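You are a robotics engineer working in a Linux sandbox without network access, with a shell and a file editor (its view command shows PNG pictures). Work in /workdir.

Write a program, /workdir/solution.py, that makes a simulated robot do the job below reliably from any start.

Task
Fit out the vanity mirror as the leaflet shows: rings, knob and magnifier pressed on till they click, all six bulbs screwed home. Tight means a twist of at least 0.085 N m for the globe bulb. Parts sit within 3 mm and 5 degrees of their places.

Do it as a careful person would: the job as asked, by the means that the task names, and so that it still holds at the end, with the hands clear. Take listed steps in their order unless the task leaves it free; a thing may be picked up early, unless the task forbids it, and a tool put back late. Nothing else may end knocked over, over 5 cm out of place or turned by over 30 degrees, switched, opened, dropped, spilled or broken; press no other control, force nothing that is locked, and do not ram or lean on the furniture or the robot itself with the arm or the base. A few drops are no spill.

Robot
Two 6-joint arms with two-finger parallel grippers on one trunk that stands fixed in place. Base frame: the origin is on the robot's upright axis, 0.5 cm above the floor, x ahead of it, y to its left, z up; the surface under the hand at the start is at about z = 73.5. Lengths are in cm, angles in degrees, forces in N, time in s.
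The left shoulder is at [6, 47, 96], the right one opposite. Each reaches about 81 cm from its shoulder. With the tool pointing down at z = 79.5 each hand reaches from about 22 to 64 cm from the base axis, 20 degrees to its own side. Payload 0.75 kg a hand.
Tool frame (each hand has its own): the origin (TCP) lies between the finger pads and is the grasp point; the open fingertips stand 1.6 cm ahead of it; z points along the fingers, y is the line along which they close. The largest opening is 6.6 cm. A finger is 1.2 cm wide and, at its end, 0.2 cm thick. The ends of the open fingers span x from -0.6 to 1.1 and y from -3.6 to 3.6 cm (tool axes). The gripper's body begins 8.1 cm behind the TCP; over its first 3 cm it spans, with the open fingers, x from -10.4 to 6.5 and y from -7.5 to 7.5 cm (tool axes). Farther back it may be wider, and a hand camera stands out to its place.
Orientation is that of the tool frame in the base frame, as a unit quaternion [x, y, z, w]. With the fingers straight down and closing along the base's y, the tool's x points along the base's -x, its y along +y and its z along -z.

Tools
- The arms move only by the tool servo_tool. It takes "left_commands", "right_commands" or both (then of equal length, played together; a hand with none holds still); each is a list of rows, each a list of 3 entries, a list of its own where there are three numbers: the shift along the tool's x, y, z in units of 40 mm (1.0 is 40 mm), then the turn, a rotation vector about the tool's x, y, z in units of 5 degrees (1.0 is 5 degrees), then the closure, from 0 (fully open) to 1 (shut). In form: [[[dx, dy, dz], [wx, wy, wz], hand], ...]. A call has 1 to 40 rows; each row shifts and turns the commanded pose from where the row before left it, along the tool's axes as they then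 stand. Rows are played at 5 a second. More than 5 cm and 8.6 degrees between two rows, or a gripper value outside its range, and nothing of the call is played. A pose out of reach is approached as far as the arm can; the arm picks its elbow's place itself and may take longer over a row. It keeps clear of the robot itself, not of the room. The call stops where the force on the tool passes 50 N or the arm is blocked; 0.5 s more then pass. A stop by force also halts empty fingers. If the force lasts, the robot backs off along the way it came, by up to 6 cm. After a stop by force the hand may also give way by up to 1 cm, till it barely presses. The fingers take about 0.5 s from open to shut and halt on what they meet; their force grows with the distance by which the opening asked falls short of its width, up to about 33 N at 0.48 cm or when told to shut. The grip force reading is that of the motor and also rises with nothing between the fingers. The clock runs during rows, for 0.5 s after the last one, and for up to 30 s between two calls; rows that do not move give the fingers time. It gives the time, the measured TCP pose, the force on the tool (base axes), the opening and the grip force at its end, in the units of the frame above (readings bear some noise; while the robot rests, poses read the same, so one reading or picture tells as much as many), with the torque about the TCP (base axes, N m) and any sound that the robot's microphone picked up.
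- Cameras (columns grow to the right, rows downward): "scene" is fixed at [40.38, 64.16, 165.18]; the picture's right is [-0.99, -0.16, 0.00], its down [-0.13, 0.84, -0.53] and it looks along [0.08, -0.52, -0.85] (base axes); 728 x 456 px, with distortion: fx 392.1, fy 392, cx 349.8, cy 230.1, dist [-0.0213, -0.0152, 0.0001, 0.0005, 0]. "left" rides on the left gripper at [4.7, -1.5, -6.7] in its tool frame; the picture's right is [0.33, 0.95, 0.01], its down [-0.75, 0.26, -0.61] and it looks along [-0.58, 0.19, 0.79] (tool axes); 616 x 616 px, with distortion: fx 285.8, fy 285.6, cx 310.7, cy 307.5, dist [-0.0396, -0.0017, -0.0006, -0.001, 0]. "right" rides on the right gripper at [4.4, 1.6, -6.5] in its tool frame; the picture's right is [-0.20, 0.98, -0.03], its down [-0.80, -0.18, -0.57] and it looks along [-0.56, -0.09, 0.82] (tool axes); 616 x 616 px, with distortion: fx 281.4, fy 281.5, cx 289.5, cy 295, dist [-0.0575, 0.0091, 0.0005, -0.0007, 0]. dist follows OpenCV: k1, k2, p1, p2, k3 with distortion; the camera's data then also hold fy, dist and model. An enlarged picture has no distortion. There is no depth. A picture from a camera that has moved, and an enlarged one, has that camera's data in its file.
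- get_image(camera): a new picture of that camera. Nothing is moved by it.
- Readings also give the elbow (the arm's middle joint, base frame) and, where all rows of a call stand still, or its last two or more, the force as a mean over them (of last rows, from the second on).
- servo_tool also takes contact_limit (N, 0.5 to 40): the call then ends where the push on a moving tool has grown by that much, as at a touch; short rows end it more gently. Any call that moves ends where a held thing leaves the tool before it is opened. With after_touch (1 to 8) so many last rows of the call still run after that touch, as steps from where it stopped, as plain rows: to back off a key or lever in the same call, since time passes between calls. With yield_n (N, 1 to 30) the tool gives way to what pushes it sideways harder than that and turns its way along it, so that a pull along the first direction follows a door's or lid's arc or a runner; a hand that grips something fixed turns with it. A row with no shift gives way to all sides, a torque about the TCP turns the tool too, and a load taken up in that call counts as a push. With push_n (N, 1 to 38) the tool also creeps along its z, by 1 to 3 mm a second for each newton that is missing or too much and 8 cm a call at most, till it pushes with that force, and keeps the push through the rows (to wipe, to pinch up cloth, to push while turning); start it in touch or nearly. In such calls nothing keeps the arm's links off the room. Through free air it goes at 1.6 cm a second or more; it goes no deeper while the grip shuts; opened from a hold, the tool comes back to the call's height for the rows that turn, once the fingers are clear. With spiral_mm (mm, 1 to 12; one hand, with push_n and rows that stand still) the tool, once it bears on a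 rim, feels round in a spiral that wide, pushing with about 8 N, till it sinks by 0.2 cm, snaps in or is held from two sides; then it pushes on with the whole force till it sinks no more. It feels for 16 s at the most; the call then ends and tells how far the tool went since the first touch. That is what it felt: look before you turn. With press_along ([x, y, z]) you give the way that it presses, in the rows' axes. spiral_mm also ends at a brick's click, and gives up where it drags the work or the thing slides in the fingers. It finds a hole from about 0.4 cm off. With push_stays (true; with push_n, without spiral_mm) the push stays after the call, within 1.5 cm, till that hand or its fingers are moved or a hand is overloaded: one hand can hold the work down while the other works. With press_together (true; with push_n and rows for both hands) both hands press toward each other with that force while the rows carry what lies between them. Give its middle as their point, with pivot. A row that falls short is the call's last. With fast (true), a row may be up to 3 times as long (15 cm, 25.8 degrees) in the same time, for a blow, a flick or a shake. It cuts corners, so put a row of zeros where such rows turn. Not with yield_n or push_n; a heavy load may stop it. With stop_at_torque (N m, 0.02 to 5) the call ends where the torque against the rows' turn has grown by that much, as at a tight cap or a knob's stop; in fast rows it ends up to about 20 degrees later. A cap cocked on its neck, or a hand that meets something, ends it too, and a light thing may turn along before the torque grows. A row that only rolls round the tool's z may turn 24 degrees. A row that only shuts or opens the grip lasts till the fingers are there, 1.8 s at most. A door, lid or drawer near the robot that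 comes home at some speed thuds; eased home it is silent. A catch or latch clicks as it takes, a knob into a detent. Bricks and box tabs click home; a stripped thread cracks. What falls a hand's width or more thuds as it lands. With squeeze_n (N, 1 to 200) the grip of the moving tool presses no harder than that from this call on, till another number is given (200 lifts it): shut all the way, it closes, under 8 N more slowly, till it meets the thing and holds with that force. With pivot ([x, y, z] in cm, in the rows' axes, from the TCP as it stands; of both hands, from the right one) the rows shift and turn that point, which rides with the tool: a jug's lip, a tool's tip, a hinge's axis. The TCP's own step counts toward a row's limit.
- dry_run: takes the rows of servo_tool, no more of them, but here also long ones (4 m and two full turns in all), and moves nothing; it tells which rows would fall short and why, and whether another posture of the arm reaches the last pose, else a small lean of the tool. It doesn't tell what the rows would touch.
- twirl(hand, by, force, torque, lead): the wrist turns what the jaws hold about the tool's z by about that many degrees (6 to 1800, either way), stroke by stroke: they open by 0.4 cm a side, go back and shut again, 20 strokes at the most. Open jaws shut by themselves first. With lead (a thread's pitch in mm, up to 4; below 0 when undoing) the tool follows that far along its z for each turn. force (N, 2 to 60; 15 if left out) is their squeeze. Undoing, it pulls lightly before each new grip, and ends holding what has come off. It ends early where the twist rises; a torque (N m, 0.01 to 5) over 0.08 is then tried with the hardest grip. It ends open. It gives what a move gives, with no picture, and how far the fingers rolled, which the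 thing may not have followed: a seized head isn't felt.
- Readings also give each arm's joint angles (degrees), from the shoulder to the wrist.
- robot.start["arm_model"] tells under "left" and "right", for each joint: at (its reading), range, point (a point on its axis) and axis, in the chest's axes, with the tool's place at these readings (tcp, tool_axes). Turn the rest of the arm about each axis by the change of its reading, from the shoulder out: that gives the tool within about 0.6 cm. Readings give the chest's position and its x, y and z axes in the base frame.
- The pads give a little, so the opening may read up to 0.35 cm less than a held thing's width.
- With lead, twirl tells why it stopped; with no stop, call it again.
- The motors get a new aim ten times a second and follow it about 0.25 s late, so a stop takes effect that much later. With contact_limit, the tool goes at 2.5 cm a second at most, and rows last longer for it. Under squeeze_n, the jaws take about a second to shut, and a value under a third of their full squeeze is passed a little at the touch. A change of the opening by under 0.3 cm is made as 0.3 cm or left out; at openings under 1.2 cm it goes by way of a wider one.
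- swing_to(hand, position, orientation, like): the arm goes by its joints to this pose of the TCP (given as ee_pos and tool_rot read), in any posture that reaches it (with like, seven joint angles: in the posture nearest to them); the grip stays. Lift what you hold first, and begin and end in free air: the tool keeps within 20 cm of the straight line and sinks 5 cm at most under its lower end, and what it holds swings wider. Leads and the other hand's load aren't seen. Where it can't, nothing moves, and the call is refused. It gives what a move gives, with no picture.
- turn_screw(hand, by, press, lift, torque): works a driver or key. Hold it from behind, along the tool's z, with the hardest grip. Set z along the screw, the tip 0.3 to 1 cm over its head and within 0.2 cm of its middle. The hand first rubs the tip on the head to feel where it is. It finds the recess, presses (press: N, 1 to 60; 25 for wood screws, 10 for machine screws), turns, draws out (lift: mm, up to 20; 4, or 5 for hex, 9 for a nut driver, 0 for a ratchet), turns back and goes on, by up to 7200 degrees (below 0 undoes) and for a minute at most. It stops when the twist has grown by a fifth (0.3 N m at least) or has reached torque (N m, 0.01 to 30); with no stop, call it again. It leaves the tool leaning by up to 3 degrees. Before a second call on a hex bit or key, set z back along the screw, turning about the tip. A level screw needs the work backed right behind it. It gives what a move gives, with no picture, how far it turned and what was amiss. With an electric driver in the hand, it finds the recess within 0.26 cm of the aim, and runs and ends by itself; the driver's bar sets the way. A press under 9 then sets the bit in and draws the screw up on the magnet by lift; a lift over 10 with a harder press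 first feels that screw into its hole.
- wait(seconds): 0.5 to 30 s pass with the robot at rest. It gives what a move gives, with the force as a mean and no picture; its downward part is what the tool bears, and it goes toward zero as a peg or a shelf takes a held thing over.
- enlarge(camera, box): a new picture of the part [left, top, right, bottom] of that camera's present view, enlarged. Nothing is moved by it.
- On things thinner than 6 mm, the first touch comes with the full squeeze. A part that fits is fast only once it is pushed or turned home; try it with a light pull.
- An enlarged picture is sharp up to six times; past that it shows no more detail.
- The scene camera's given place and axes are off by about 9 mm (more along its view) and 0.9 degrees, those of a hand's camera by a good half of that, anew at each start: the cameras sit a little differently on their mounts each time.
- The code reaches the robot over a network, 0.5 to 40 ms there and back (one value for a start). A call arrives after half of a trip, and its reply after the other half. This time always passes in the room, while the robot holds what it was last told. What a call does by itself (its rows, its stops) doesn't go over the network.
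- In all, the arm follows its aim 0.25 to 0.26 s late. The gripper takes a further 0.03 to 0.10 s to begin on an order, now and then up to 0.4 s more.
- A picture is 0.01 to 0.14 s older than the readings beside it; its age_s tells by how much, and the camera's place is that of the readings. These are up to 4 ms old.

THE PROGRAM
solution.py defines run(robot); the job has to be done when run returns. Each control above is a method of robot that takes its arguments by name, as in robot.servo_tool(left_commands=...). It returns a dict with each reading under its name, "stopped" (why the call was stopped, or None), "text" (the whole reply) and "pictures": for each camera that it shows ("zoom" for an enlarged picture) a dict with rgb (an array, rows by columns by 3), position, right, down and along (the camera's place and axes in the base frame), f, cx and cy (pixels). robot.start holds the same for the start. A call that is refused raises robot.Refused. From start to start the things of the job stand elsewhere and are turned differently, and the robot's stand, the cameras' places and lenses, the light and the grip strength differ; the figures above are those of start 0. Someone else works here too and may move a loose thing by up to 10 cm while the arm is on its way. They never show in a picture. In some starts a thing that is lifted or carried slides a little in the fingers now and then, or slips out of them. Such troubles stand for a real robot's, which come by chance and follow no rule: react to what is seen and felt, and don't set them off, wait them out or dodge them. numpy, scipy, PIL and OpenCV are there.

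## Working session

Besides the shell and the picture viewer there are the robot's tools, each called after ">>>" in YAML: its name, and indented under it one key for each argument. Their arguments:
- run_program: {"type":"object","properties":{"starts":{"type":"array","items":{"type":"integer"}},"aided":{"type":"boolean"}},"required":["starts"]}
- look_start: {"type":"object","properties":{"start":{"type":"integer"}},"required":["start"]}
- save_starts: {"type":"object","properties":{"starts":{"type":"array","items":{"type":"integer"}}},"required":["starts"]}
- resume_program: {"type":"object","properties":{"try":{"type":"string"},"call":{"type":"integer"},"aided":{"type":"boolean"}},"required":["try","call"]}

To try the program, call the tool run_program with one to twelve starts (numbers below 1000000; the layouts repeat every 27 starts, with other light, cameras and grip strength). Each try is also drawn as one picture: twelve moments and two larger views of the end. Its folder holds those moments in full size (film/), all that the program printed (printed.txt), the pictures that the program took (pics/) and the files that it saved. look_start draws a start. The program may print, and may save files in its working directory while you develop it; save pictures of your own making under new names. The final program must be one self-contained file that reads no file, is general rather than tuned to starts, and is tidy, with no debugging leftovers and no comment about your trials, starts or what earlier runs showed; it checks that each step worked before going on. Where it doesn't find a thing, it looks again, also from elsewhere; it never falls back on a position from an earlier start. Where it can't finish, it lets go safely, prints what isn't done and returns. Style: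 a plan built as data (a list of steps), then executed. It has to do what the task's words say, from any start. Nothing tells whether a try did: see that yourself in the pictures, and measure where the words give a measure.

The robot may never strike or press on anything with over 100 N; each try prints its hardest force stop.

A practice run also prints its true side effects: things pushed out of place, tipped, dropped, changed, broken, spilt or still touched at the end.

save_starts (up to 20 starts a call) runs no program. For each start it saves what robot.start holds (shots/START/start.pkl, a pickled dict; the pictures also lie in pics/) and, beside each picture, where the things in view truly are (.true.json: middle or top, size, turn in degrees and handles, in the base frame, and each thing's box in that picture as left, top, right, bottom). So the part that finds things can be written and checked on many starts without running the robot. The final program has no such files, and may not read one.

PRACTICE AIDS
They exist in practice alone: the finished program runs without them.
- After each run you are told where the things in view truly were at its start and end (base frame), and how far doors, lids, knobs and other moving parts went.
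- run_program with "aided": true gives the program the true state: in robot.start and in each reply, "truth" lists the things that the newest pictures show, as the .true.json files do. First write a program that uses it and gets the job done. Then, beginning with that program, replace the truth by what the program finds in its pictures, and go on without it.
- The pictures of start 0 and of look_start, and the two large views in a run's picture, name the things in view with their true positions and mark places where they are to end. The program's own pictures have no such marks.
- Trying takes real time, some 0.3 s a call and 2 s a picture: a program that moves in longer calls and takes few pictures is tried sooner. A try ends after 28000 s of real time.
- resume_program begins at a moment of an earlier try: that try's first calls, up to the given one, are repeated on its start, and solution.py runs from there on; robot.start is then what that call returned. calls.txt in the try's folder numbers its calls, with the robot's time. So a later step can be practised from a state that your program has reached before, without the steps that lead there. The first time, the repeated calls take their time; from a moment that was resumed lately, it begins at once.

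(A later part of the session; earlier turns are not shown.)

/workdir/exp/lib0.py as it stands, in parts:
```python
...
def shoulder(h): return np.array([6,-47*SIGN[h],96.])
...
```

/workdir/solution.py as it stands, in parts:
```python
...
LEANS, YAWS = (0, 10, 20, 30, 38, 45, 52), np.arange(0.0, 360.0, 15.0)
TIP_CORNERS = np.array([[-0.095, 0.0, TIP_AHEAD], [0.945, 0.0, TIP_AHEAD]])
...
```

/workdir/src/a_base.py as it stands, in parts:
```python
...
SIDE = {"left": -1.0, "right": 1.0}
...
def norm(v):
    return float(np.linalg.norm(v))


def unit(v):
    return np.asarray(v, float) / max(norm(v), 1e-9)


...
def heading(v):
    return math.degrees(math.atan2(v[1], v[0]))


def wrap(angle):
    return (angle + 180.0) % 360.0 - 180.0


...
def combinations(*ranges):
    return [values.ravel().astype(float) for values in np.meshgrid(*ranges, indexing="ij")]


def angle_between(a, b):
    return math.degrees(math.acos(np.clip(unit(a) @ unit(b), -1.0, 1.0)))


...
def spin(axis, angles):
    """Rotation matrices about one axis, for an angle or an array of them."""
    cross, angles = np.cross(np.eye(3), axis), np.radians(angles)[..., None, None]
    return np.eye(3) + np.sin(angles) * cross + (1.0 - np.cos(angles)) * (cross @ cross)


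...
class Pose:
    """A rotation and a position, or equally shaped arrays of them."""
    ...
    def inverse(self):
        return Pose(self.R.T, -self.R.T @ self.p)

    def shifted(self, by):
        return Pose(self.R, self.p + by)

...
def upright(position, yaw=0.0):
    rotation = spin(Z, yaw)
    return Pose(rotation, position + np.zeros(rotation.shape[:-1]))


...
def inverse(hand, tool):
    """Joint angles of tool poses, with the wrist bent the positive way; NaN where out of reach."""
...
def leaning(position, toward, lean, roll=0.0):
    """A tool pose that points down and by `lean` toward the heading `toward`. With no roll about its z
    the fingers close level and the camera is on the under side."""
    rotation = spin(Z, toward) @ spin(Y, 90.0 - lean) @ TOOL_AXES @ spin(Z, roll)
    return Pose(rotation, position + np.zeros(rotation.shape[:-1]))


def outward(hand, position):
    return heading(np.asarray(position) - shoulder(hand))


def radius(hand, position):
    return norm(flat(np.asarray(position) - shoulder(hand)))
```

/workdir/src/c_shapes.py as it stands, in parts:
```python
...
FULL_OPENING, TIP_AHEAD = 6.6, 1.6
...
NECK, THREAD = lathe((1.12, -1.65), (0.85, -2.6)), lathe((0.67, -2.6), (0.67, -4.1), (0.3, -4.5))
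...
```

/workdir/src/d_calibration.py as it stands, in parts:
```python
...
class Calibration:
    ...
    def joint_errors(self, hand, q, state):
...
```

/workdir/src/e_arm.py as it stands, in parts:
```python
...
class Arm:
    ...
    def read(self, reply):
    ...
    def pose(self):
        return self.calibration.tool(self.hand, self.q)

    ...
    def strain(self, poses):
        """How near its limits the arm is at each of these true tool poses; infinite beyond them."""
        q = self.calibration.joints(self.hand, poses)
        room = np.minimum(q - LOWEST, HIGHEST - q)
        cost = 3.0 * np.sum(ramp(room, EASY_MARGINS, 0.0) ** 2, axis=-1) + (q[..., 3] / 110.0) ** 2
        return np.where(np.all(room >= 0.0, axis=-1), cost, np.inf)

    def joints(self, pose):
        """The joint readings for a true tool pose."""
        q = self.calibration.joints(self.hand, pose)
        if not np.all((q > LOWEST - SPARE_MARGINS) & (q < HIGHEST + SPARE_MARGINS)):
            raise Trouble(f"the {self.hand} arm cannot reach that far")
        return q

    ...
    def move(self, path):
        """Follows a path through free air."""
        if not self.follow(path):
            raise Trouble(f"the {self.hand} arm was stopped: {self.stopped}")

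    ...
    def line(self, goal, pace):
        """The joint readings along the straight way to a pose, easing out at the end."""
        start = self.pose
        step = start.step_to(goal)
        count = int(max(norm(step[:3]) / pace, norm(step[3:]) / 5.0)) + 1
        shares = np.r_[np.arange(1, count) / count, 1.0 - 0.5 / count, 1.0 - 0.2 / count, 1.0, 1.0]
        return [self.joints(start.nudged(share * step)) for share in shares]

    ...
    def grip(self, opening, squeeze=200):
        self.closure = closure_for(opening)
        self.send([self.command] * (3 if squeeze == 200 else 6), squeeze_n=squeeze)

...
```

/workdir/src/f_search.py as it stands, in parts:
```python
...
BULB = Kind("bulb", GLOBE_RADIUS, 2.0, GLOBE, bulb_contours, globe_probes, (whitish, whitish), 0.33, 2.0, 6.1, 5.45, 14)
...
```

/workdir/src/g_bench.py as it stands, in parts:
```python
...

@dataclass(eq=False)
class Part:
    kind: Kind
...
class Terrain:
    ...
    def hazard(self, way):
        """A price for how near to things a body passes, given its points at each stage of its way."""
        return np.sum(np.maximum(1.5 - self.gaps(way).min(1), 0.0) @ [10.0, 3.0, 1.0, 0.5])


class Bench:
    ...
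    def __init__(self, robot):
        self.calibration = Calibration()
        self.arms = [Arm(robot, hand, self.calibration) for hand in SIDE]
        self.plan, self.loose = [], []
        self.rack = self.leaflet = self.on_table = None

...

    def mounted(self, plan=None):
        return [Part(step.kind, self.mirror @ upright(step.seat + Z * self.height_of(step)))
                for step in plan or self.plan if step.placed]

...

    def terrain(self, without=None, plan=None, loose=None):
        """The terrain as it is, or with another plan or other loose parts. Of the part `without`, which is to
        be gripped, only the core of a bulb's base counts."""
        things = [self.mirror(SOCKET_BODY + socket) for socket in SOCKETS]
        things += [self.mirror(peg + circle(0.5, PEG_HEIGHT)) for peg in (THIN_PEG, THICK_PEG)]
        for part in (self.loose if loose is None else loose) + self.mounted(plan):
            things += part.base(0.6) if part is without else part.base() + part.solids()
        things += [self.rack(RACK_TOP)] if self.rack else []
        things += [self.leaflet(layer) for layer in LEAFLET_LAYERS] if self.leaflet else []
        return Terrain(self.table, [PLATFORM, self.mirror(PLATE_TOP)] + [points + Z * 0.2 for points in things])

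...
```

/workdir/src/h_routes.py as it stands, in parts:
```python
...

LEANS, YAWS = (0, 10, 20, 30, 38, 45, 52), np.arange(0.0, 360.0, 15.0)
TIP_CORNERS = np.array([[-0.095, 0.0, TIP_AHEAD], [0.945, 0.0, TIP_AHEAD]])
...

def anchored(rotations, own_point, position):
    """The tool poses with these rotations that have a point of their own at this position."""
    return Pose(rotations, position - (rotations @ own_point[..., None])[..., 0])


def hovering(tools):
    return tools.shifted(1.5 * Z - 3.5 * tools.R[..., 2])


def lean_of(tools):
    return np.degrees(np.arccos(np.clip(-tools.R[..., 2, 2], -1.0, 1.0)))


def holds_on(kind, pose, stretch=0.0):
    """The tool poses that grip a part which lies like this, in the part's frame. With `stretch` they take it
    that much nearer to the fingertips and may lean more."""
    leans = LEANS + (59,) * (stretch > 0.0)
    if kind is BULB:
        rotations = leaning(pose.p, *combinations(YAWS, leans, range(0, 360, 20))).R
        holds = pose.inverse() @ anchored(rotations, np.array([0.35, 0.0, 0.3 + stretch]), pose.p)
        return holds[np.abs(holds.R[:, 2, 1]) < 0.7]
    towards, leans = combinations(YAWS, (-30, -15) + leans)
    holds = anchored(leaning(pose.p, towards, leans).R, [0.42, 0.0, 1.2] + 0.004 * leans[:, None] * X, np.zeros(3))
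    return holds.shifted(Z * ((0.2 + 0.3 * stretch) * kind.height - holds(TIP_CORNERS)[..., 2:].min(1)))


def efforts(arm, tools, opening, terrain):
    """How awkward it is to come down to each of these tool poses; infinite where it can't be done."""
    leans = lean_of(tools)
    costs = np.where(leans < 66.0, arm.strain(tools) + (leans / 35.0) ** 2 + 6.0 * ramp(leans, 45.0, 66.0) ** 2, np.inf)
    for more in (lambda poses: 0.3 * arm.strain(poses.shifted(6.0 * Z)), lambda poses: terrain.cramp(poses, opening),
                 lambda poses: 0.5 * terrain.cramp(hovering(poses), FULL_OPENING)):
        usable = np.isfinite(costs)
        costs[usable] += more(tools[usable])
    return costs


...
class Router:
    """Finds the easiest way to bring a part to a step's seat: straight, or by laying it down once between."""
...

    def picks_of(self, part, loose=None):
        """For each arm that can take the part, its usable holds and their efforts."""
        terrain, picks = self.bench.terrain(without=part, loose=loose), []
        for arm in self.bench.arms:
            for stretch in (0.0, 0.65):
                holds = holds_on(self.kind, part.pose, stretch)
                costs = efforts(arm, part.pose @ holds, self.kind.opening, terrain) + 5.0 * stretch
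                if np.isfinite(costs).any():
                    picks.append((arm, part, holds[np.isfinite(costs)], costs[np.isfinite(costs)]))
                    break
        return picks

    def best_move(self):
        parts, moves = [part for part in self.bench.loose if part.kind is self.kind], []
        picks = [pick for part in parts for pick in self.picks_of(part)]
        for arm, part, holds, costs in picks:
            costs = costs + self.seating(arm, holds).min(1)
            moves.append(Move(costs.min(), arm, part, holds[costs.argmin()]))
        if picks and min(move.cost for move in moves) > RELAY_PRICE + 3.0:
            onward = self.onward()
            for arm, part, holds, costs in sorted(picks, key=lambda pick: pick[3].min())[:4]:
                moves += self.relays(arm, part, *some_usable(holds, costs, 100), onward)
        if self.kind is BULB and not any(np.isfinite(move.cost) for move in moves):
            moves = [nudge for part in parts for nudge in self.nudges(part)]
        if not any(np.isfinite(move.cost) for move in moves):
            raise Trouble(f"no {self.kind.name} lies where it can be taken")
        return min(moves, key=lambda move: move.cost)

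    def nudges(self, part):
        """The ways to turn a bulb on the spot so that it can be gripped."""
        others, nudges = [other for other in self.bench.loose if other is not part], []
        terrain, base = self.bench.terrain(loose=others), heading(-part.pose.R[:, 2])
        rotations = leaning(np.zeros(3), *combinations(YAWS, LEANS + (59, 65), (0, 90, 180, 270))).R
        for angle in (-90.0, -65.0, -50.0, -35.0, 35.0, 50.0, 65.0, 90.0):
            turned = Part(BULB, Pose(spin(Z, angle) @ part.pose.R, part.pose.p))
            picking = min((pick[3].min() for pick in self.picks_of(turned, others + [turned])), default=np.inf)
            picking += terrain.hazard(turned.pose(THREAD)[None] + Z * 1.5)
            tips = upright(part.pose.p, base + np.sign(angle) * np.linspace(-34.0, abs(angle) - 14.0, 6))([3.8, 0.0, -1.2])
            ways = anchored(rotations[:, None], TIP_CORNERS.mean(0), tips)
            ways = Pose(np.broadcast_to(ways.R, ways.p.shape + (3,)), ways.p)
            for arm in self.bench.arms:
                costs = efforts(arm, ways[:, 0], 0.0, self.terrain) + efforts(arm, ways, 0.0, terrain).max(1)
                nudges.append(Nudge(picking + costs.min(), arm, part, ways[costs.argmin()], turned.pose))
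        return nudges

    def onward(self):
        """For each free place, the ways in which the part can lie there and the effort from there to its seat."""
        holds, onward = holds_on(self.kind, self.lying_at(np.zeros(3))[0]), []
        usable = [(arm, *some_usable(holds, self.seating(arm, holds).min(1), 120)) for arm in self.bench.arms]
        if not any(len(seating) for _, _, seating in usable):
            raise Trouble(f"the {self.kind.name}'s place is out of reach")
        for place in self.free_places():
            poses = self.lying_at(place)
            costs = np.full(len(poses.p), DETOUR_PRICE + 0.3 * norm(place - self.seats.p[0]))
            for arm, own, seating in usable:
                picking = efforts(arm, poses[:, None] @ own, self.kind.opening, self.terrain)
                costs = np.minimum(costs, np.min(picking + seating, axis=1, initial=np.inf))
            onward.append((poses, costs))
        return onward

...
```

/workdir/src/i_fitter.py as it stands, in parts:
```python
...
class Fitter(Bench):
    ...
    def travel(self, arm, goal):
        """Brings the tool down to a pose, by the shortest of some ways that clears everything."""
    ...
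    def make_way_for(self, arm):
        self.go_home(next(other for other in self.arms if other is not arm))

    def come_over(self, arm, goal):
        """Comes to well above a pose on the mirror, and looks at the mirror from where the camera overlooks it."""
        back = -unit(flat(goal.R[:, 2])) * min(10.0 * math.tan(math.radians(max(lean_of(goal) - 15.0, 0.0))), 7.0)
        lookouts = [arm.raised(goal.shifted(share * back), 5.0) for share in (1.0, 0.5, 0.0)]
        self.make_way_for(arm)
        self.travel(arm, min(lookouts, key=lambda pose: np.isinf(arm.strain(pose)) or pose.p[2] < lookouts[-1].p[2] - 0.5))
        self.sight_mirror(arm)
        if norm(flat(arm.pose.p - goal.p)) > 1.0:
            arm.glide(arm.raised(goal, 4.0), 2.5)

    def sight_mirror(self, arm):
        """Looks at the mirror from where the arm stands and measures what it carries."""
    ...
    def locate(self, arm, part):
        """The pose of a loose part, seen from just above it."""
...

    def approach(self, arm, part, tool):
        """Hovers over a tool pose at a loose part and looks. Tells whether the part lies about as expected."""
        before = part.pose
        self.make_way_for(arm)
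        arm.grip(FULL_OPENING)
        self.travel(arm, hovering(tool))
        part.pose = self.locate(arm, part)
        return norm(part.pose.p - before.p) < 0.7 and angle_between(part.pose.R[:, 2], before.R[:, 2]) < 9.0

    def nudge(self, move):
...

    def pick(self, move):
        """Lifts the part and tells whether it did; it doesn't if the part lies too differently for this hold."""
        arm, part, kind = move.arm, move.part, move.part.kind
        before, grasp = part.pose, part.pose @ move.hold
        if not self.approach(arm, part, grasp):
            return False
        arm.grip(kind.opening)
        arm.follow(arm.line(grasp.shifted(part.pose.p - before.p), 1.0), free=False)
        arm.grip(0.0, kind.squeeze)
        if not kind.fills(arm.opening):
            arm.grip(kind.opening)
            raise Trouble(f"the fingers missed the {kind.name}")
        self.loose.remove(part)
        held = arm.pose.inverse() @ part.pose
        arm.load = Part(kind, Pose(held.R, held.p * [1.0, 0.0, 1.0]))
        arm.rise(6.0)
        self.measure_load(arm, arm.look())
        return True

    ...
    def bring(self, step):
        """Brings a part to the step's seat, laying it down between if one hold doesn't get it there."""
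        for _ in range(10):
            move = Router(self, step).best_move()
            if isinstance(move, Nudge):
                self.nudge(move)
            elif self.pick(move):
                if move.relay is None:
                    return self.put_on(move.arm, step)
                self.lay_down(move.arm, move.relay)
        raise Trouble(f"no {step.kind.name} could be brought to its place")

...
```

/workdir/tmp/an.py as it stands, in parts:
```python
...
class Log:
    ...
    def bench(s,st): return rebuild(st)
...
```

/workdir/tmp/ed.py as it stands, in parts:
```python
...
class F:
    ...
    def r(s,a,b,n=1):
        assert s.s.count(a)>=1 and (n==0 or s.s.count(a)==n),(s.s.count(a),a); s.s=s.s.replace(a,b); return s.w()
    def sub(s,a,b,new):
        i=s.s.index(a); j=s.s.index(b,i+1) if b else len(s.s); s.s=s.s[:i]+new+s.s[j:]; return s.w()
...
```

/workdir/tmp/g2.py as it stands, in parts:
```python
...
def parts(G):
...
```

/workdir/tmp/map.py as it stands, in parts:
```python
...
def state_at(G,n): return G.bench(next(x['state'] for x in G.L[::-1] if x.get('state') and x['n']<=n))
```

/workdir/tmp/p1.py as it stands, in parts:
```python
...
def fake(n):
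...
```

```bash
cd /workdir && cat tmp/d3.py; echo ------; cat tmp/p1.py; echo ------; cat tmp/ed.py; echo -----; cat exp/dev.py; echo ----; cat tmp/lib.py | head -40; cat exp/empty.py
```

```text
exec(open('/workdir/tmp/map.py').read())
G=Log('022_start3'); B=state_at(G,735); st=[s for s in B.plan if not s.placed][0]; r=Router(B,st)
for p in B.loose:
    print(p.pose.p,[(x[0].hand,len(x[3]),round(x[3].min(),1)) for x in r.picks_of(p)],[(n.arm.hand[0],round(turn_of(n.pose.R@p.pose.R.T)[2]),round(float(lean_of(n.way[0]))),round(float(n.cost))) for n in r.nudges(p) if np.isfinite(n.cost)])
------
exec(open('tmp/off.py').read())
src=open('tmp/r1.py').read(); exec(src[src.index('def truth'):src.index('if __name__')])
MOUNT={'left':Pose(np.array([[.33,.95,.01],[-.75,.26,-.61],[-.58,.19,.79]]).T,np.array([4.7,-1.5,-6.7])),'right':Pose(np.array([[-.2,.98,-.03],[-.8,-.18,-.57],[-.56,-.09,.82]]).T,np.array([4.4,1.6,-6.5]))}
def fake(n):
    T=truth(n); m=[t for t in T if t['name']=='vanity mirror']
    if not m: return None
    B=Bench.__new__(Bench); B.calibration=Calibration(); B.arms=[]
    for h in SIDE:
        a=Arm.__new__(Arm); a.hand=h; a.calibration=B.calibration; a.mount=MOUNT[h]; B.arms.append(a)
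    B.calibration.place_mirror(upright(np.add(m[0]['centre'],[0,0,.5]),m[0]['yaw']),[1,1,1,1])
    B.loose=[]; B.leaflet=None; B.plan=[]
    for t in T:
        if t['name'] in NAMES:
            P=truepose(t)
            if NAMES[t['name']] is BULB and t['tilt']<5: P=upright(P.p)
            B.loose.append(Part(NAMES[t['name']],P))
    r=[t for t in T if t['name']=='bulb rack'][0]; B.rack=upright([*r['centre'][:2],B.table],r['yaw'])
    B.on_table=np.zeros(CHART_SIZE,np.uint8); paint(B.on_table,np.transpose(combinations((27,80),(-52,55))),1)
    return B
def steps(B):
    hand=min(SIDE,key=lambda h:sum(radius(h,p.pose.p) for p in B.loose if p.kind is BULB))
    S=sorted(SOCKETS,key=lambda s:-radius(hand,B.mirror(s)))
    return [Step(KNOB,THIN_PEG),Step(MAGNIFIER,THICK_PEG)]+[Step(k,s) for k in (RING,BULB) for s in S]
def simulate(B):
    B.plan=steps(B); out=[]
    for s in B.plan:
        txt=s.kind.name[0].upper()
        try:
            for k in range(6):
                r=Router(B,s); m=r.best_move()
                if isinstance(m,Nudge): txt+=f'N{m.arm.hand[0]}{lean_of(m.way[0]):.0f}@{turn_of(m.pose.R@m.part.pose.R.T)[2]:.0f}:{m.cost:.0f}>'; m.part.pose=m.pose; continue
                L=lean_of(m.part.pose@m.hold)
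                if m.relay is None:
                    c=r.seating(m.arm,m.hold[None])[0]; txt+=f"{m.arm.hand[0]}{L:.0f}/{lean_of(r.seats[c.argmin()]@m.hold):.0f}:{m.cost:.0f}"
                    B.loose.remove(m.part); s.placed=s.done=True; break
                txt+=f"{m.arm.hand[0]}{L:.0f}{'g' if m.relay.p[2]>B.table+2.3 else 't'}:{m.cost:.0f}>"; m.part.pose=m.relay
        except Trouble as e: txt+='!!'+str(e)[:12]
        out.append(txt)
    return ' '.join(out)
if __name__=='__main__':
  for n in map(int,sys.argv[1:]) if sys.argv[1:] else range(27):
    B=fake(n)
    if B: t0=time.time(); s=simulate(B); print(n,len([1 for p in B.loose]),round(time.time()-t0),s,flush=True)
------
import os
class F:
    def __init__(s,name):
        s.p=[f'/workdir/src/{f}' for f in os.listdir('/workdir/src') if f.startswith(name)][0] if len(name)==1 else name; s.s=open(s.p).read()
    def r(s,a,b,n=1):
        assert s.s.count(a)>=1 and (n==0 or s.s.count(a)==n),(s.s.count(a),a); s.s=s.s.replace(a,b); return s.w()
    def sub(s,a,b,new):
        i=s.s.index(a); j=s.s.index(b,i+1) if b else len(s.s); s.s=s.s[:i]+new+s.s[j:]; return s.w()
    def w(s): open(s.p,'w').write(s.s); return s
-----


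import pickle, time, traceback, sys
np.set_printoptions(precision=2,suppress=True,linewidth=200)
LOG=[]; SPY=[None]
class Spy:
    def __init__(s,robot): s.robot=robot; s.start=robot.start; s.Refused=robot.Refused; s.n=0; s.t=0; s.truth=robot.start.get('truth'); LOG.append(dict(call='start',r=robot.start)); SPY[0]=s
    def __getattr__(s,name):
        def f(**kw):
            r=getattr(s.robot,name)(**kw); s.n+=1; s.last=r; s.t=r.get('t',s.t)
            if r.get('truth'): s.truth=r['truth']
            q=dict(r)
            if name in('get_image','enlarge'): q['pictures']={k:{**v,'rgb':cv2.imencode('.webp',np.asarray(v['rgb'],np.uint8),[cv2.IMWRITE_WEBP_QUALITY,92])[1]} for k,v in q['pictures'].items()}
            else: q.pop('truth',None); q.pop('text',None)
            LOG.append(dict(call=name,n=s.n,kw=kw,r=q)); return r
        return f
def note(tag,**kw): LOG.append(dict(call='note',tag=tag,n=SPY[0].n,t=SPY[0].t,**kw))
def plain(x):
    if isinstance(x,Pose): return ('Pose',x.R.copy(),x.p.copy())
    if isinstance(x,Fit): return ('Fit',plain(x.pose),x.support,x.matches)
    if isinstance(x,Part): return ('Part',x.kind.name,plain(x.pose))
    if isinstance(x,Step): return ('Step',x.kind.name,x.seat.copy(),x.placed,x.done)
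    if isinstance(x,Move): return ('Move',x.cost,x.arm.hand,plain(x.part),plain(x.hold),plain(x.relay))
    if isinstance(x,Nudge): return ('Nudge',x.cost,x.arm.hand,plain(x.part),plain(x.part.pose.inverse()@x.way[0]),plain(x.pose))
    if isinstance(x,Arm): return ('Arm',x.hand,x.q.copy(),x.command.copy(),plain(x.load),plain(x.mount),x.opening,x.force.copy(),x.leads.copy(),x.palette and (x.palette.table,x.palette.white),plain(x.given_mount),x.way.copy(),x.closure)
    if isinstance(x,(list,tuple)): return [plain(y) for y in x] if len(x)<20 else None
    if isinstance(x,np.ndarray): return x.copy() if x.size<50 else None
    return x if isinstance(x,(int,float,str,bool,np.floating,np.bool_)) else None
FIT=[None]
def state():
    f=FIT[0]; return dict(cal=f.calibration.state.copy(),cov=f.calibration.covariance.astype(np.float32),arms=plain(f.arms),loose=plain(f.loose),plan=plain(f.plan),on_table=f.on_table is not None and np.packbits(f.on_table),rack=plain(f.rack),leaflet=plain(f.leaflet))
def trace(owner,name,full=False):
    old=owner[name] if isinstance(owner,dict) else getattr(owner,name); static=not isinstance(owner,dict) and isinstance(owner.__dict__.get(name),staticmethod)
    def new(*a,**k):
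        if isinstance(a[0],Bench): FIT[0]=a[0]
        note('>'+name,args=plain(a),state=state() if full else None)
        try: r=old(*a,**k)
        except Exception as e: note('!'+name,error=str(e)); raise
        note('<'+name,args=plain(a),result=plain(r),state=state() if full else None); return r
    if isinstance(owner,dict): owner[name]=new
    else: setattr(owner,name,staticmethod(new) if static else new)
for name in('pick','locate','measure_load','lay_down','put_on','press','screw','bulb_height','carry_out','recover','sight_mirror','nudge'): trace(Fitter,name,True)
for name in('travel','tighten','screwing_pose','release'): trace(Fitter,name)
for name in('follow_mirror','take_stock'): trace(Bench,name,True)
for name in('line','follow','feel_round'): trace(Arm,name)
trace(Router,'best_move'); trace(globals(),'fit_pose')
final_run=run
def run(robot):
    t0=time.process_time()
    try: (main if 'main' in globals() else final_run)(Spy(robot))
    except Exception: traceback.print_exc(file=sys.stdout)
    print('calls',SPY[0].n,'pics',sum(e['call'] in('get_image','enlarge') for e in LOG),'t',round(SPY[0].t),'cpu',round(time.process_time()-t0))
    pickle.dump(LOG,open('log.pkl','wb'))
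----
import sys,pickle,glob,json,os,time; sys.path.insert(0,'/workdir/tmp')
for f in sorted(glob.glob('/workdir/src/*.py')): exec(compile(open(f).read(),f,'exec'))
np.set_printoptions(precision=2,suppress=True,linewidth=200)
from montage import montage
def campose(pic):
    u,_,vt=np.linalg.svd(np.array([pic['right'],pic['down'],pic['along']],float).T); return Pose(u@vt,np.array(pic['position'],float))
def bgr(v): return np.clip(v.image[...,::-1],0,255).astype(np.uint8).copy()
def dots(im,uv,c=(0,0,255),r=1):
    for u in np.reshape(uv,(-1,2)): cv2.circle(im,(int(u[0]*16),int(u[1]*16)),int(r*16),c,-1,cv2.LINE_AA,4)
def drawfit(im,v,shape,pose,c=(0,0,255),r=1): dots(im,v.project(pose(gather(v,pose,shape(v,pose))[0])),c,r)
```

```bash
cd /workdir && cat > tmp/d4.py <<'E'
exec(open('/workdir/tmp/map.py').read())
G=Log('022_start3'); B=state_at(G,735); st=[s for s in B.plan if not s.placed][0]; r=Router(B,st); self=r
print(B.table, B.rack.p, heading(B.rack.R[:,0]))
for part in B.loose:
    print(part.pose.p, 'r',radius('left',part.pose.p),'out',outward('left',part.pose.p),'base',heading(-part.pose.R[:,2]),'tilt',angle_between(part.pose.R[:,2],Z),[(x[0].hand,len(x[3]),round(x[3].min(),1)) for x in r.picks_of(part)])
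    others = [other for other in self.bench.loose if other is not part]
    terrain, base = self.bench.terrain(loose=others), heading(-part.pose.R[:, 2])
    rotations = leaning(np.zeros(3), *combinations(YAWS, LEANS + (59, 65), (0, 90, 180, 270))).R
    for angle in (-90.0, -65.0, -50.0, -35.0, 35.0, 50.0, 65.0, 90.0):
        turned = Part(BULB, Pose(spin(Z, angle) @ part.pose.R, part.pose.p))
        picking = min((pick[3].min() for pick in self.picks_of(turned, others + [turned])), default=np.inf)
        hz= terrain.hazard(turned.pose(THREAD)[None] + Z * 1.5)
        tips = upright(part.pose.p, base + np.sign(angle) * np.linspace(-34.0, abs(angle) - 14.0, 6))([3.8, 0.0, -1.2])
        ways = anchored(rotations[:, None], TIP_CORNERS.mean(0), tips)
        ways = Pose(np.broadcast_to(ways.R, ways.p.shape + (3,)), ways.p)
        arm=B.arms[0]
        print('  ',angle,round(picking,1),round(hz,1),efforts(arm, ways[:, 0], 0.0, self.terrain).min(),efforts(arm, ways, 0.0, terrain).min(0),efforts(arm, ways, 0.0, terrain).max(1).min())
E
python tmp/d4.py; cat tmp/map.py
```

```text
73.90878710814467 [51.5  21.   73.94] 86.0
[63.4  15.93 75.79] r 65.26457654921133 out -28.424112082750433 base -100.00000000000001 tilt 78.0 [('left', 1, np.float64(10.6))]
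   -90.0 1.0 28.3 inf [1.44 1.44 2.33 6.84  inf  inf] inf
   -65.0 2.3 28.3 inf [1.44 1.44 1.45 3.38 6.84  inf] inf
   -50.0 2.3 28.3 inf [1.44 0.74 1.44 2.38 6.34  inf] inf
   -35.0 6.3 18.7 inf [1.44 1.44 1.44 1.45 2.33 6.33] 6.783810579227775
   35.0 6.3 1.7 6.844680832149415 [6.84 6.34 2.33 2.74 1.44 0.74] inf
   50.0 2.3 4.2 6.844680832149415 [6.84 6.33 2.38 1.44 0.74 1.44] inf
   65.0 2.3 4.1 6.844680832149415 [6.84 3.38 1.45 1.44 1.44 1.44] inf
   90.0 1.0 0.0 6.844680832149415 [6.84 2.33 1.44 1.44 1.44 1.43] inf
[74.95 22.65 75.84] r 73.12552354132592 out -19.45277435260605 base -60.00000000000002 tilt 78.0 [('left', 1, np.float64(14.5))]
   -90.0 15.3 0.0 inf [  inf   inf   inf   inf 10.8   4.34] inf
   -65.0 inf 0.0 inf [inf inf inf inf inf inf] inf
   -50.0 inf 0.0 inf [inf inf inf inf inf inf] inf
   -35.0 inf 0.0 inf [inf inf inf inf inf inf] inf
   35.0 10.5 0.0 inf [inf inf inf inf inf inf] inf
   50.0 10.5 0.0 inf [inf inf inf inf inf inf] inf
   65.0 10.5 0.0 inf [inf inf inf inf inf inf] inf
   90.0 14.5 0.0 inf [inf inf inf inf inf inf] inf
[68.48 10.33 75.86] r 72.44776824828408 out -30.404521950465327 base -108.00000000000001 tilt 78.0 []
   -90.0 inf 2.9 inf [ inf  inf  inf 4.01 3.25 7.09] inf
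   -65.0 inf 0.8 inf [ inf  inf  inf  inf 3.64 3.26] inf
   -50.0 inf 0.0 inf [ inf  inf  inf  inf 5.95 3.42] inf
   -35.0 inf 0.0 inf [ inf  inf  inf  inf  inf 6.31] inf
   35.0 inf 0.0 3.644004540460159 [3.64 5.63  inf  inf  inf  inf] inf
   50.0 inf 0.0 3.644004540460159 [3.64 6.7   inf  inf  inf  inf] inf
   65.0 inf 0.0 3.644004540460159 [3.64  inf  inf  inf  inf  inf] inf
   90.0 inf 0.0 3.644004540460159 [3.64  inf  inf  inf  inf  inf] inf
NOSHOW=1
exec(open('/workdir/tmp/an.py').read())
def topmap(B,extra=()):
    T=B.terrain(); h=T.layers[...,0]-B.table; im=cv2.applyColorMap(np.uint8(np.clip(np.sqrt(np.maximum(h,0))*55,0,255)),cv2.COLORMAP_JET)
    e=cv2.resize(cv2.morphologyEx(B.on_table,cv2.MORPH_GRADIENT,np.ones((2,2))),None,fx=2,fy=2)>0; im[e]=255
    for P,c in extra:
        for u in cells_of(P,.25).reshape(-1,2): cv2.circle(im,(int(u[1]),int(u[0])),0,c,-1)
    return im[::-1,::-1][40:,40:-40].copy()
def state_at(G,n): return G.bench(next(x['state'] for x in G.L[::-1] if x.get('state') and x['n']<=n))
```

```bash
cd /workdir && ls shots; ls shots/3 shots/3/pics; ls runs
```

```text
0
1
10
104
11
111
12
13
138
14
15
16
17
18
19
2
20
21
22
23
24
25
26
3
4
5
54
57
6
66
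7
77
8
81
84
9
93
shots/3:
pics
start.pkl

shots/3/pics:
000_left.json
000_left.png
000_left.true.json
000_right.json
000_right.png
000_right.true.json
000_scene.json
000_scene.png
000_scene.true.json
002_start1
004_start0
005_start0
006_start25
007_start25
008_start12
009_start12
010_start25
011_start25
012_start25
013_start25
014_start25
015_start25
016_start25
017_start1
017_start11
017_start12
017_start15
017_start16
017_start20
017_start3
017_start7
018_start27
018_start30
018_start35
018_start39
018_start42
018_start48
018_start49
018_start50
019_start0
020_start0
021_start0
021_start15
022_start0
022_start21
022_start3
022_start8
023_start1
024_start0
```

View /workdir/shots/3/pics/000_scene.png

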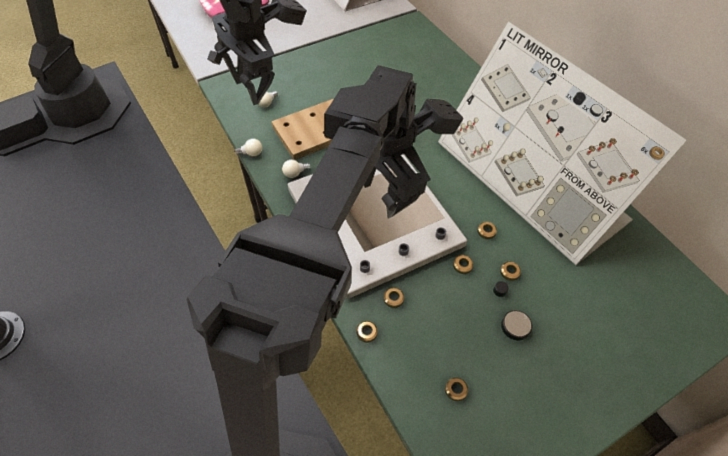

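```bash
cd /workdir && cat > tmp/d5.py <<'E'
exec(open('tmp/p1.py').read().split("if __name__=='__main__':")[0])
for n in sorted(map(int,os.listdir('shots'))):
    try: B=fake(n)
    except Exception as e: print(n,'err',e); continue
    if not B: continue
    out=[]
    for p in B.loose:
        h=min(SIDE,key=lambda h:radius(h,p.pose.p)); r=radius(h,p.pose.p)
        if r>66: out.append(f"{p.kind.name[0]}{h[0]} r{r:.1f}"+(f" base{wrap(heading(-p.pose.R[:,2])-outward(h,p.pose.p)):.0f}" if p.kind is BULB else ''))
    print(n,n%27,round(B.table,1),out)
E
python tmp/d5.py; cat shots/3/pics/000_scene.true.json | head -c 1500
```

```text
0 0 73.5 ['bl r70.0 base-179']
2 2 73.3 ['rr r67.0']
3 3 74.0 ['bl r72.9 base-70', 'bl r73.5 base-42']
4 4 74.1 ['bl r71.2 base114']
5 5 74.9 []
6 6 74.4 ['rr r71.4']
8 8 74.8 ['rr r67.9', 'ml r70.8']
9 9 74.4 []
10 10 74.2 ['rr r69.9', 'bl r67.0 base-93', 'bl r70.3 base119']
12 12 74.6 []
13 13 74.7 ['bl r67.3 base-62', 'bl r67.1 base108']
14 14 74.6 ['rr r67.5', 'mr r68.0']
15 15 73.3 []
17 17 73.3 []
18 18 73.6 []
19 19 74.5 ['bl r69.3 base-66', 'kr r67.3']
21 21 73.7 []
22 22 73.6 ['rr r67.5', 'br r72.1 base-109', 'bl r69.7 base-165']
23 23 73.6 ['rr r70.9']
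24 24 74.7 []
25 25 73.4 ['bl r68.0 base51']
26 26 73.6 ['br r68.4 base19']
54 0 73.5 ['bl r71.0 base-179']
57 3 74.0 ['bl r72.8 base-70', 'bl r73.4 base-42']
66 12 74.6 []
77 23 73.6 ['rr r70.9']
81 0 73.5 ['bl r70.8 base-179']
84 3 74.0 ['bl r72.6 base-70', 'bl r73.1 base-43']
93 12 74.6 []
104 23 73.6 ['rr r70.9']
111 3 74.0 ['bl r72.7 base-70', 'bl r73.5 base-42']
138 3 74.0 ['bl r73.1 base-69', 'bl r74.2 base-42']
{"time_s": 0.0, "things": [{"name": "vanity mirror", "centre": [48.3, -8.1, 76.1], "size": [30.0, 27.0, 4.2], "yaw": -97.0, "tilt": 0, "foot_top_z": [74.0, 78.2], "box": [288, 154, 467, 298]}, {"name": "trim ring", "centre": [40.7, -26.0, 74.6], "size": [3.8, 3.6, 1.3], "yaw": 63.0, "tilt": 0, "foot_top_z": [74.0, 75.3], "box": [383, 287, 404, 308]}, {"name": "trim ring", "centre": [32.6, -28.9, 74.6], "size": [3.8, 3.6, 1.3], "yaw": -176.0, "tilt": 0, "foot_top_z": [74.0, 75.3], "box": [357, 321, 378, 343]}, {"name": "trim ring", "centre": [56.5, -27.7, 74.6], "size": [3.8, 3.6, 1.3], "yaw": -94.0, "tilt": 0, "foot_top_z": [74.0, 75.3], "box": [453, 255, 473, 274]}, {"name": "trim ring", "centre": [39.5, -46.1, 74.6], "size": [3.8, 3.6, 1.3], "yaw": -30.0, "tilt": 0, "foot_top_z": [74.0, 75.3], "box": [445, 377, 468, 401]}, {"name": "trim ring", "centre": [66.0, -24.1, 74.6], "size": [3.8, 3.6, 1.3], "yaw": -138.0, "tilt": 0, "foot_top_z": [74.0, 75.3], "box": [477, 222, 497, 239]}, {"name": "trim ring", "centre": [63.3, -34.0, 74.6], "size": [3.8, 3.6, 1.3], "yaw": -143.0, "tilt": 0, "foot_top_z": [74.0, 75.3], "box": [500, 261, 521, 281]}, {"name": "globe bulb", "centre": [68.6, 8.9, 75.5], "size": [4.0, 3.8, 6.5], "yaw": 170.0, "tilt": 72, "foot_top_z": [72.7, 78.3]}, {"name": "globe bulb", "centre": [75.8, 21.3, 75.5], "size": [4.0, 3.8, 6.5], "yaw":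 -152.0, "tilt": 72, "foot_top_z": [72.7, 78.3]}, {"name": "globe bulb", "centre": [46.2, 36.5, 75.6], "size": [4.0, 3.8, 6
```

```bash
cd /workdir && python - <<'E'
import pickle
s=pickle.load(open('shots/3/start.pkl','rb'))
m=s['arm_model']['left']; print(m['range'] if isinstance(m,dict) else m)
E
cat exp/e16.py; cat exp/help.py | head -70
```

```text
[[-175.0, 175.0], [-104.0, 70.0], [0.0, 0.0], [2.0, 178.0], [-175.0, 175.0], [-105.0, 126.0], [-175.0, 175.0]]
def main(robot):
    f=revive(robot,'022_start0',105); robot.n=106; a=f.arms[1]; a.read(robot.start); a.closure=1.; seat=f.mirror(THICK_PEG)
    def rep(tag): print(tag,(a.carried().pose.p-seat)@spin(Z,outward(a.hand,seat))*10,a.force,a.q)
    rep('before')
    r=robot.servo_tool(right_commands=[[[0,0,0],[0,0,0],1.]]*3,push_n=10,spiral_mm=4,press_along=list(-a.pose.R[2])); a.read(r); rep('after')
    print({k:v for k,v in r.items() if not k.startswith(('left','right','chest')) and k not in('truth','pictures','text')}); print([l for l in r['text'].split('\n') if not l.startswith(('left','right_','chest'))])
    a.command=a.q+a.lead(); f.calibration.loosen_mirror(.1,.3); m=f.mirror; f.sight_mirror(a); print(m.step_to(f.mirror)); seat=f.mirror(THICK_PEG); rep('seen')
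    a.send([a.command]*3); rep('rest')
def P_(t): return t and Pose(t[1],t[2])
KINDS={k.name:k for k,_ in PARTS}
def part_(t): return t and Part(KINDS[t[1]],P_(t[2]))
def seat_(s): return next(x for x in SOCKETS+[THIN_PEG,THICK_PEG] if np.allclose(x,s))
def rebuild(st):
    B=Fitter.__new__(Fitter); B.calibration=Calibration(); B.calibration.state=st['cal'].copy(); B.calibration.covariance=st['cov'].astype(float); B.arms=[]
    for t in st['arms']:
        a=Arm.__new__(Arm); a.calibration=B.calibration; a.hand,a.q,a.command,a.load,a.mount,a.opening,a.force,a.leads=t[1],t[2],t[3],part_(t[4]),P_(t[5]),t[6],t[7],t[8]; a.given_mount=P_(t[10])
        a.way,a.closure=t[11:13] if len(t)>11 else (-np.ones(6),0.); a.clicked=False; a.stopped=None
        a.palette=Palette.__new__(Palette); a.palette.table,a.palette.white=t[9] or (None,None); B.arms.append(a)
    B.loose=[part_(t) for t in st['loose'] or []]; B.plan=[Step(KINDS[t[1]],seat_(t[2]),t[3],t[4]) for t in st['plan'] or []]; B.rack=P_(st['rack']); B.leaflet=P_(st['leaflet'])
    if st.get('on_table') is None: B.on_table=np.zeros(CHART_SIZE,np.uint8); paint(B.on_table,np.transpose(combinations((30,80),(-52,52))),1)
    elif st['on_table'] is not False: B.on_table=np.unpackbits(st['on_table'])[:CHART_SIZE[0]*CHART_SIZE[1]].reshape(CHART_SIZE)
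    return B
def revive(robot,run,n):
    L=pickle.load(open(f'/workdir/runs/{run}/log.pkl','rb')); B=rebuild([e for e in L if e.get('state') and e['n']==n][-1]['state']); FIT[0]=B
    for a in B.arms: a.robot=robot
    robot.n=n; return B
```

```bash
cd /workdir && cat > tmp/d6.py <<'E'
exec(open('/workdir/tmp/map.py').read())
for run in ('022_start3','022_start0','022_start8','022_start21','021_start15'):
    G=Log(run); B=state_at(G,735)
    for arm in B.arms:
        out=[]
        for own,z in (((0.35,0,.95),2.0),((2.85,0,1.33),2.0),((2.6,0,2.2),2.0)):
            rs,ls=combinations(np.arange(68,80,.1),range(40,80,3))
            P=shoulder(arm.hand)*[1,1,0]+rs[:,None]*unit([1,.45*SIDE[arm.hand],0])+Z*(74+z)
            ok=np.isfinite(arm.strain(anchored(leaning(P,outward(arm.hand,P[0]),ls).R,np.array(own),P)))
            k=np.argmax(rs*ok); out.append((round(rs[k],1),ls[k]))
        print(run,arm.hand,np.array(out).ravel(),B.calibration.joint_errors(arm.hand,np.array([25,69,50,0,20,0.]),B.calibration.state))
E
python tmp/d6.py
```

```text
022_start3 left [73.9 52.  74.  55.  75.  55. ] [-1.07  0.14  0.2   2.75  0.95 -0.25]
022_start3 right [74.1 55.  74.3 58.  75.3 58. ] [-0.04  0.22  0.71  1.33 -0.9   2.76]
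022_start0 left [74.3 55.  74.1 55.  75.5 58. ] [ 0.39 -0.03  0.05 -2.45 -0.11 -0.53]
022_start0 right [74.4 55.  74.6 58.  75.6 58. ] [ 1.19  0.04 -0.42 -2.09 -1.62 -4.91]
022_start8 left [74.2 55.  74.4 58.  75.4 58. ] [-0.48 -0.32 -0.08  2.24 -0.64  1.53]
022_start8 right [73.9 52.  74.  55.  74.9 55. ] [-1.66  0.02  0.25  4.87  0.33  2.44]
022_start21 left [73.9 52.  74.  55.  75.  55. ] [ 0.61 -0.03  0.25 -3.04  1.19 -0.69]
022_start21 right [74.1 52.  74.2 55.  75.5 58. ] [-0.95 -0.39 -0.27  4.29 -0.03  1.88]
021_start15 left [74.3 55.  74.5 58.  75.5 58. ] [ 0.87  0.32  0.02 -2.31  0.42  1.26]
021_start15 right [74.  52.  74.1 55.  75.1 55. ] [-0.39 -0.2   0.2   1.01  0.91 -2.36]
```

```bash
cd /workdir && mkdir -p bak && cp -r src bak/src_ctx5 && cat > tmp/e1.py <<'E'
exec(open('/workdir/tmp/ed.py').read())
h=F('h')
h.sub('@dataclass\nclass Nudge','def anchored','')
h.sub('    def nudges(self, part):','    def onward','')
h.r('''        if self.kind is BULB and not any(np.isfinite(move.cost) for move in moves):
            moves = [nudge for part in parts for nudge in self.nudges(part)]
''','')
h.sub('def holds_on','def efforts','''def holds_on(kind, pose, towards=YAWS, stretch=0.0):
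    """The tool poses that grip a part which lies like this, in the part's frame. With `stretch` they take it
    that much nearer to the fingertips and lean more."""
    leans = LONG_LEANS if stretch else LEANS
    if kind is BULB:
        rotations = leaning(pose.p, *combinations(towards, leans, range(0, 360, 10 if stretch else 20))).R
        holds = pose.inverse() @ anchored(rotations, np.array([0.35, 0.0, 0.3 + stretch]), pose.p)
        return holds[np.abs(holds.R[:, 2, 1]) < 0.7 + 0.16 * stretch * (holds.R[:, 2, 2] < 0.0)]
    towards, leans = combinations(towards, (-30, -15) + leans)
    holds = anchored(leaning(pose.p, towards, leans).R, [0.42, 0.0, 1.2] + 0.004 * leans[:, None] * X, np.zeros(3))
    return holds.shifted(Z * ((0.2 + 0.3 * stretch) * kind.height - holds(TIP_CORNERS)[..., 2:].min(1)))


''')
h.r('LEANS, YAWS = (0, 10, 20, 30, 38, 45, 52), np','LEANS, LONG_LEANS, YAWS = (0, 10, 20, 30, 38, 45, 52), tuple(range(24, 61, 4)), np')
h.r('''            for stretch in (0.0, 0.65):
                holds = holds_on(self.kind, part.pose, stretch)
''','''            outwards = outward(arm.hand, part.pose.p) + np.arange(-60.0, 61.0, 4.0)
            for stretch in (0.0, 0.5, 0.9):
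                holds = holds_on(self.kind, part.pose, outwards if stretch else YAWS, stretch)
''')
h.r("def picks_of(self, part, loose=None):","def picks_of(self, part):").r("without=part, loose=loose","without=part")
i=F('i')
i.sub('    def approach(self','    def pick(self','')
i.r('''        if not self.approach(arm, part, grasp):
            return False
''','''        self.make_way_for(arm)
        arm.grip(FULL_OPENING)
        self.travel(arm, hovering(grasp))
        part.pose = self.locate(arm, part)
        if norm(part.pose.p - before.p) > 0.7 or angle_between(part.pose.R[:, 2], before.R[:, 2]) > 9.0:
            return False
''')
i.r('''            if isinstance(move, Nudge):
                self.nudge(move)
            elif self.pick(move):
''','''            if self.pick(move):
''')
g=F('g')
g.r("plan=None, loose=None):","plan=None):").r("(self.loose if loose is None else loose)","self.loose").r('''The terrain as it is, or with another plan or other loose parts. Of the part `without`, which is to
        be gripped, only the core of a bulb's base counts.''','''The terrain as it is, or with another plan. Of the part `without`, which is to be gripped, only the
        core of a bulb's base counts.''')
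F('e').r('69.5','70.0')
F('/workdir/exp/dev.py').sub("    if isinstance(x,Nudge)","    if isinstance(x,Arm)","").r(",'nudge'","")
F('/workdir/tmp/p1.py').sub("                if isinstance(m,Nudge)","                L=lean_of","")
E
python tmp/e1.py; cat > tmp/d3.py <<'E'
exec(open('/workdir/tmp/map.py').read())
G=Log('022_start3'); B=state_at(G,735); st=[s for s in B.plan if not s.placed][0]; r=Router(B,st)
for p in B.loose:
    for a,_,H,c in r.picks_of(p):
        h=H[c.argmin()]; print(p.pose.p,len(c),c.min(),h.inverse().p,-h.R[2],a.joints(p.pose@h),lean_of(p.pose@h))
E
python tmp/d3.py; python tmp/p1.py 3 57 84 111 138 | cut -c100-
```

```text
[63.4  15.93 75.79] 1 9.633409925030048 [0.35 0.   0.8 ] [0.28 0.75 0.6 ] [ 22.67  68.13  36.59  23.17  60.15 155.55] 28.000000000000025
[74.95 22.65 75.84] 1 13.655622673412342 [ 0.35 -0.    0.3 ] [-0.26 -0.69  0.67] [ 21.95  69.41  45.27 -21.5   12.92  22.21] 52.00000000000001
g:13>r30/53:5 Bl10t:12>l30/48:4 Bl36t:17>l38/40:4 Bl44t:24>l38/40:4 Bl52t:26>l38/40:3
0g:13>r38/40:4 Bl20/53:12 Bl32t:16>l38/40:4 Bl48t:21>l38/40:3 Bl44t:24>l38/40:3
0g:11>r38/40:4 Bl10t:12>l30/48:4 Bl32t:16>l38/40:4 Bl44t:23>l38/40:3 Bl48t:24>l38/40:3
20g:12>r38/40:4 Bl10t:12>l30/48:4 Bl32t:16>l38/40:4 Bl44t:24>l38/40:3 Bl52t:26>l38/40:3
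30g:12>r38/40:4 Bl0t:15>l30/48:4 Bl36t:20>l38/40:4 Bl52t:25>l38/40:3 Bl44t:26>l38/40:3
```

```bash
cd /workdir && cat > tmp/e1.py <<'E'
exec(open('/workdir/tmp/ed.py').read())
h=F('h')
h.r('''                if np.isfinite(costs).any():
                    picks.append((arm, part, holds[np.isfinite(costs)], costs[np.isfinite(costs)]))
                    break
''','''                usable = np.isfinite(costs)
                picks += [(arm, part, holds[usable], costs[usable])] * bool(usable.any())
                if usable.sum() > (20 if self.kind is BULB else 0):
                    break
''')
i=F('i')
i.r('''        if norm(part.pose.p - before.p) > 0.7 or angle_between(part.pose.R[:, 2], before.R[:, 2]) > 9.0:
            return False
''','''        grasp = grasp.shifted(part.pose.p - before.p)
        leeway = 0.7 if np.isfinite(arm.strain(grasp)) else 0.15
        if norm(part.pose.p - before.p) > leeway or angle_between(part.pose.R[:, 2], before.R[:, 2]) > 9.0:
            return False
''').r("arm.line(grasp.shifted(part.pose.p - before.p), 1.0)","arm.line(grasp, 1.0)")
E
python tmp/e1.py; python tmp/d3.py; python - <<'E'
import pickle
L=pickle.load(open('/workdir/runs/022_start3/log.pkl','rb'))
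print([(e['n'],e['tag']) for e in L if e['call']=='note' and 'carry_out' in e['tag']][14:30])
E
cat tmp/an.py
```

```text
[63.4  15.93 75.79] 1 9.633409925030048 [0.35 0.   0.8 ] [0.28 0.75 0.6 ] [ 22.67  68.13  36.59  23.17  60.15 155.55] 28.000000000000025
[63.4  15.93 75.79] 160 5.595883977742826 [ 0.35 -0.    1.2 ] [0.12 0.75 0.65] [ 21.52  65.43  42.85  28.78  56.05 160.18] 32.000000000000014
[74.95 22.65 75.84] 1 13.655622673412342 [ 0.35 -0.    0.3 ] [-0.26 -0.69  0.67] [ 21.95  69.41  45.27 -21.5   12.92  22.21] 52.00000000000001
[74.95 22.65 75.84] 57 9.349263871021629 [ 0.35 -0.    0.8 ] [-0.54 -0.48  0.69] [ 20.79  69.03  43.15  -2.43  18.63 -19.77] 48.00000000000001
[(337, '>carry_out'), (384, '!carry_out'), (432, '>carry_out'), (465, '<carry_out'), (465, '>carry_out'), (559, '<carry_out'), (559, '>carry_out'), (666, '<carry_out'), (666, '>carry_out'), (735, '<carry_out'), (735, '>carry_out'), (735, '!carry_out'), (776, '>carry_out'), (776, '!carry_out'), (814, '>carry_out'), (814, '!carry_out')]
exec(open('/workdir/tmp/off.py').read())
exec(open('/workdir/exp/help.py').read())
class Log:
    def __init__(s,run):
        d=run if '/' in run else (glob.glob(f'/workdir/runs/{run}')+sorted(glob.glob(f'/workdir/runs/{run}*')))[0]; s.dir=d
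        s.L=pickle.load(open(d+'/log.pkl','rb')); s.calls={e['n']:e for e in s.L if e['call'] not in('note','start')}
    def notes(s,tag): return [(i,e) for i,e in enumerate(s.L) if e.get('tag')==tag]
    def bench(s,st): return rebuild(st)
    def view(s,B,n):
        e=s.calls[n]; hand=e['kw']['camera']; a=[x for x in B.arms if x.hand==hand][0]; pic=list(unpack(e['r'])['pictures'].values())[0]
        r=next(s.calls[k]['r'] for k in range(n,0,-1) if hand+'_ee_pos' in s.calls[k]['r']); a.clicked=False; a.read(r)
        a.q=refined(hand,a.q,camera_pose(pic)@a.given_mount.inverse(),.02); v=HandView(pic,a); v.place(); v.truth=e['r'].get('truth'); return v
    def lastpic(s,n): return next(k for k in range(n,0,-1) if s.calls[k]['call'] in('get_image','enlarge'))
    def nextpic(s,n): return next(k for k in range(n+1,10**4) if s.calls[k]['call'] in('get_image','enlarge'))
    def show(s,lo=0,hi=1e9,fits=False):
        depth=0
        for e in s.L:
            if e['call']=='start' or not lo<=e['n']<=hi: continue
            if e['call']!='note':
                r=e['r']
                if r.get('stopped') or r.get('heard'): print('     ',e['n'],r.get('stopped'),r.get('heard'))
                continue
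            t=e['tag']; a=e.get('args'); R=e.get('result')
            if t[0]=='!': print(e['n'],t,e['error'][:50]) if t[1:] not in('carry_out','pick','put_on') else 0
            elif t=='>carry_out': print(e['n'],'==',a[1][1],a[1][2][:2],'t',round(e['t']))
            elif t=='<best_move': print(e['n'],'move',f'{R[1]:.1f}',R[2],R[3][2][2],'lean',round(float(lean_of(P_(R[3][2])@P_(R[4])))),'relay' if R[5] else '',R[5][2] if R[5] else '')
            elif t=='<fit_pose': last=R; fits and print('      fit',f'{R[2]:.2f}',R[3])
            elif t=='<locate': print(e['n'],' locate',f'{last[2]:.2f}',P_(a[2][2]).step_to(P_(R)))
            elif t=='>measure_load': before=part_(a[1][4])
            elif t=='<measure_load': print(e['n'],' load',f'{last[2]:.2f}',last[3],before.pose.step_to(part_(a[1][4]).pose),f'w{a[1][6]:.2f}')
            elif t=='>follow_mirror': m0=e['state']['cal'][44:]; k0=0
            elif t=='<follow_mirror' and lo<e['n']: print(e['n'],' mirror',R,f'{last[2]:.2f}',last[3],e['state']['cal'][44:]-m0)
            elif t in('<bulb_height','<tighten'): print(e['n'],' ',t[1:],round(R,3),f'{last[2]:.2f}')
            elif t=='<screwing_pose': print(e['n'],' screw',R[0][1],'lean',round(math.degrees(math.acos(-R[1][2,2]))),R[2])
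            elif t in('>press','>put_on','>lay_down','>recover'): print(e['n'],' ',t[1:])
if __name__=='__main__' and len(sys.argv)>1 and 'NOSHOW' not in globals():
    G=Log(sys.argv[1]); G.show(*map(int,sys.argv[2:4]))
```

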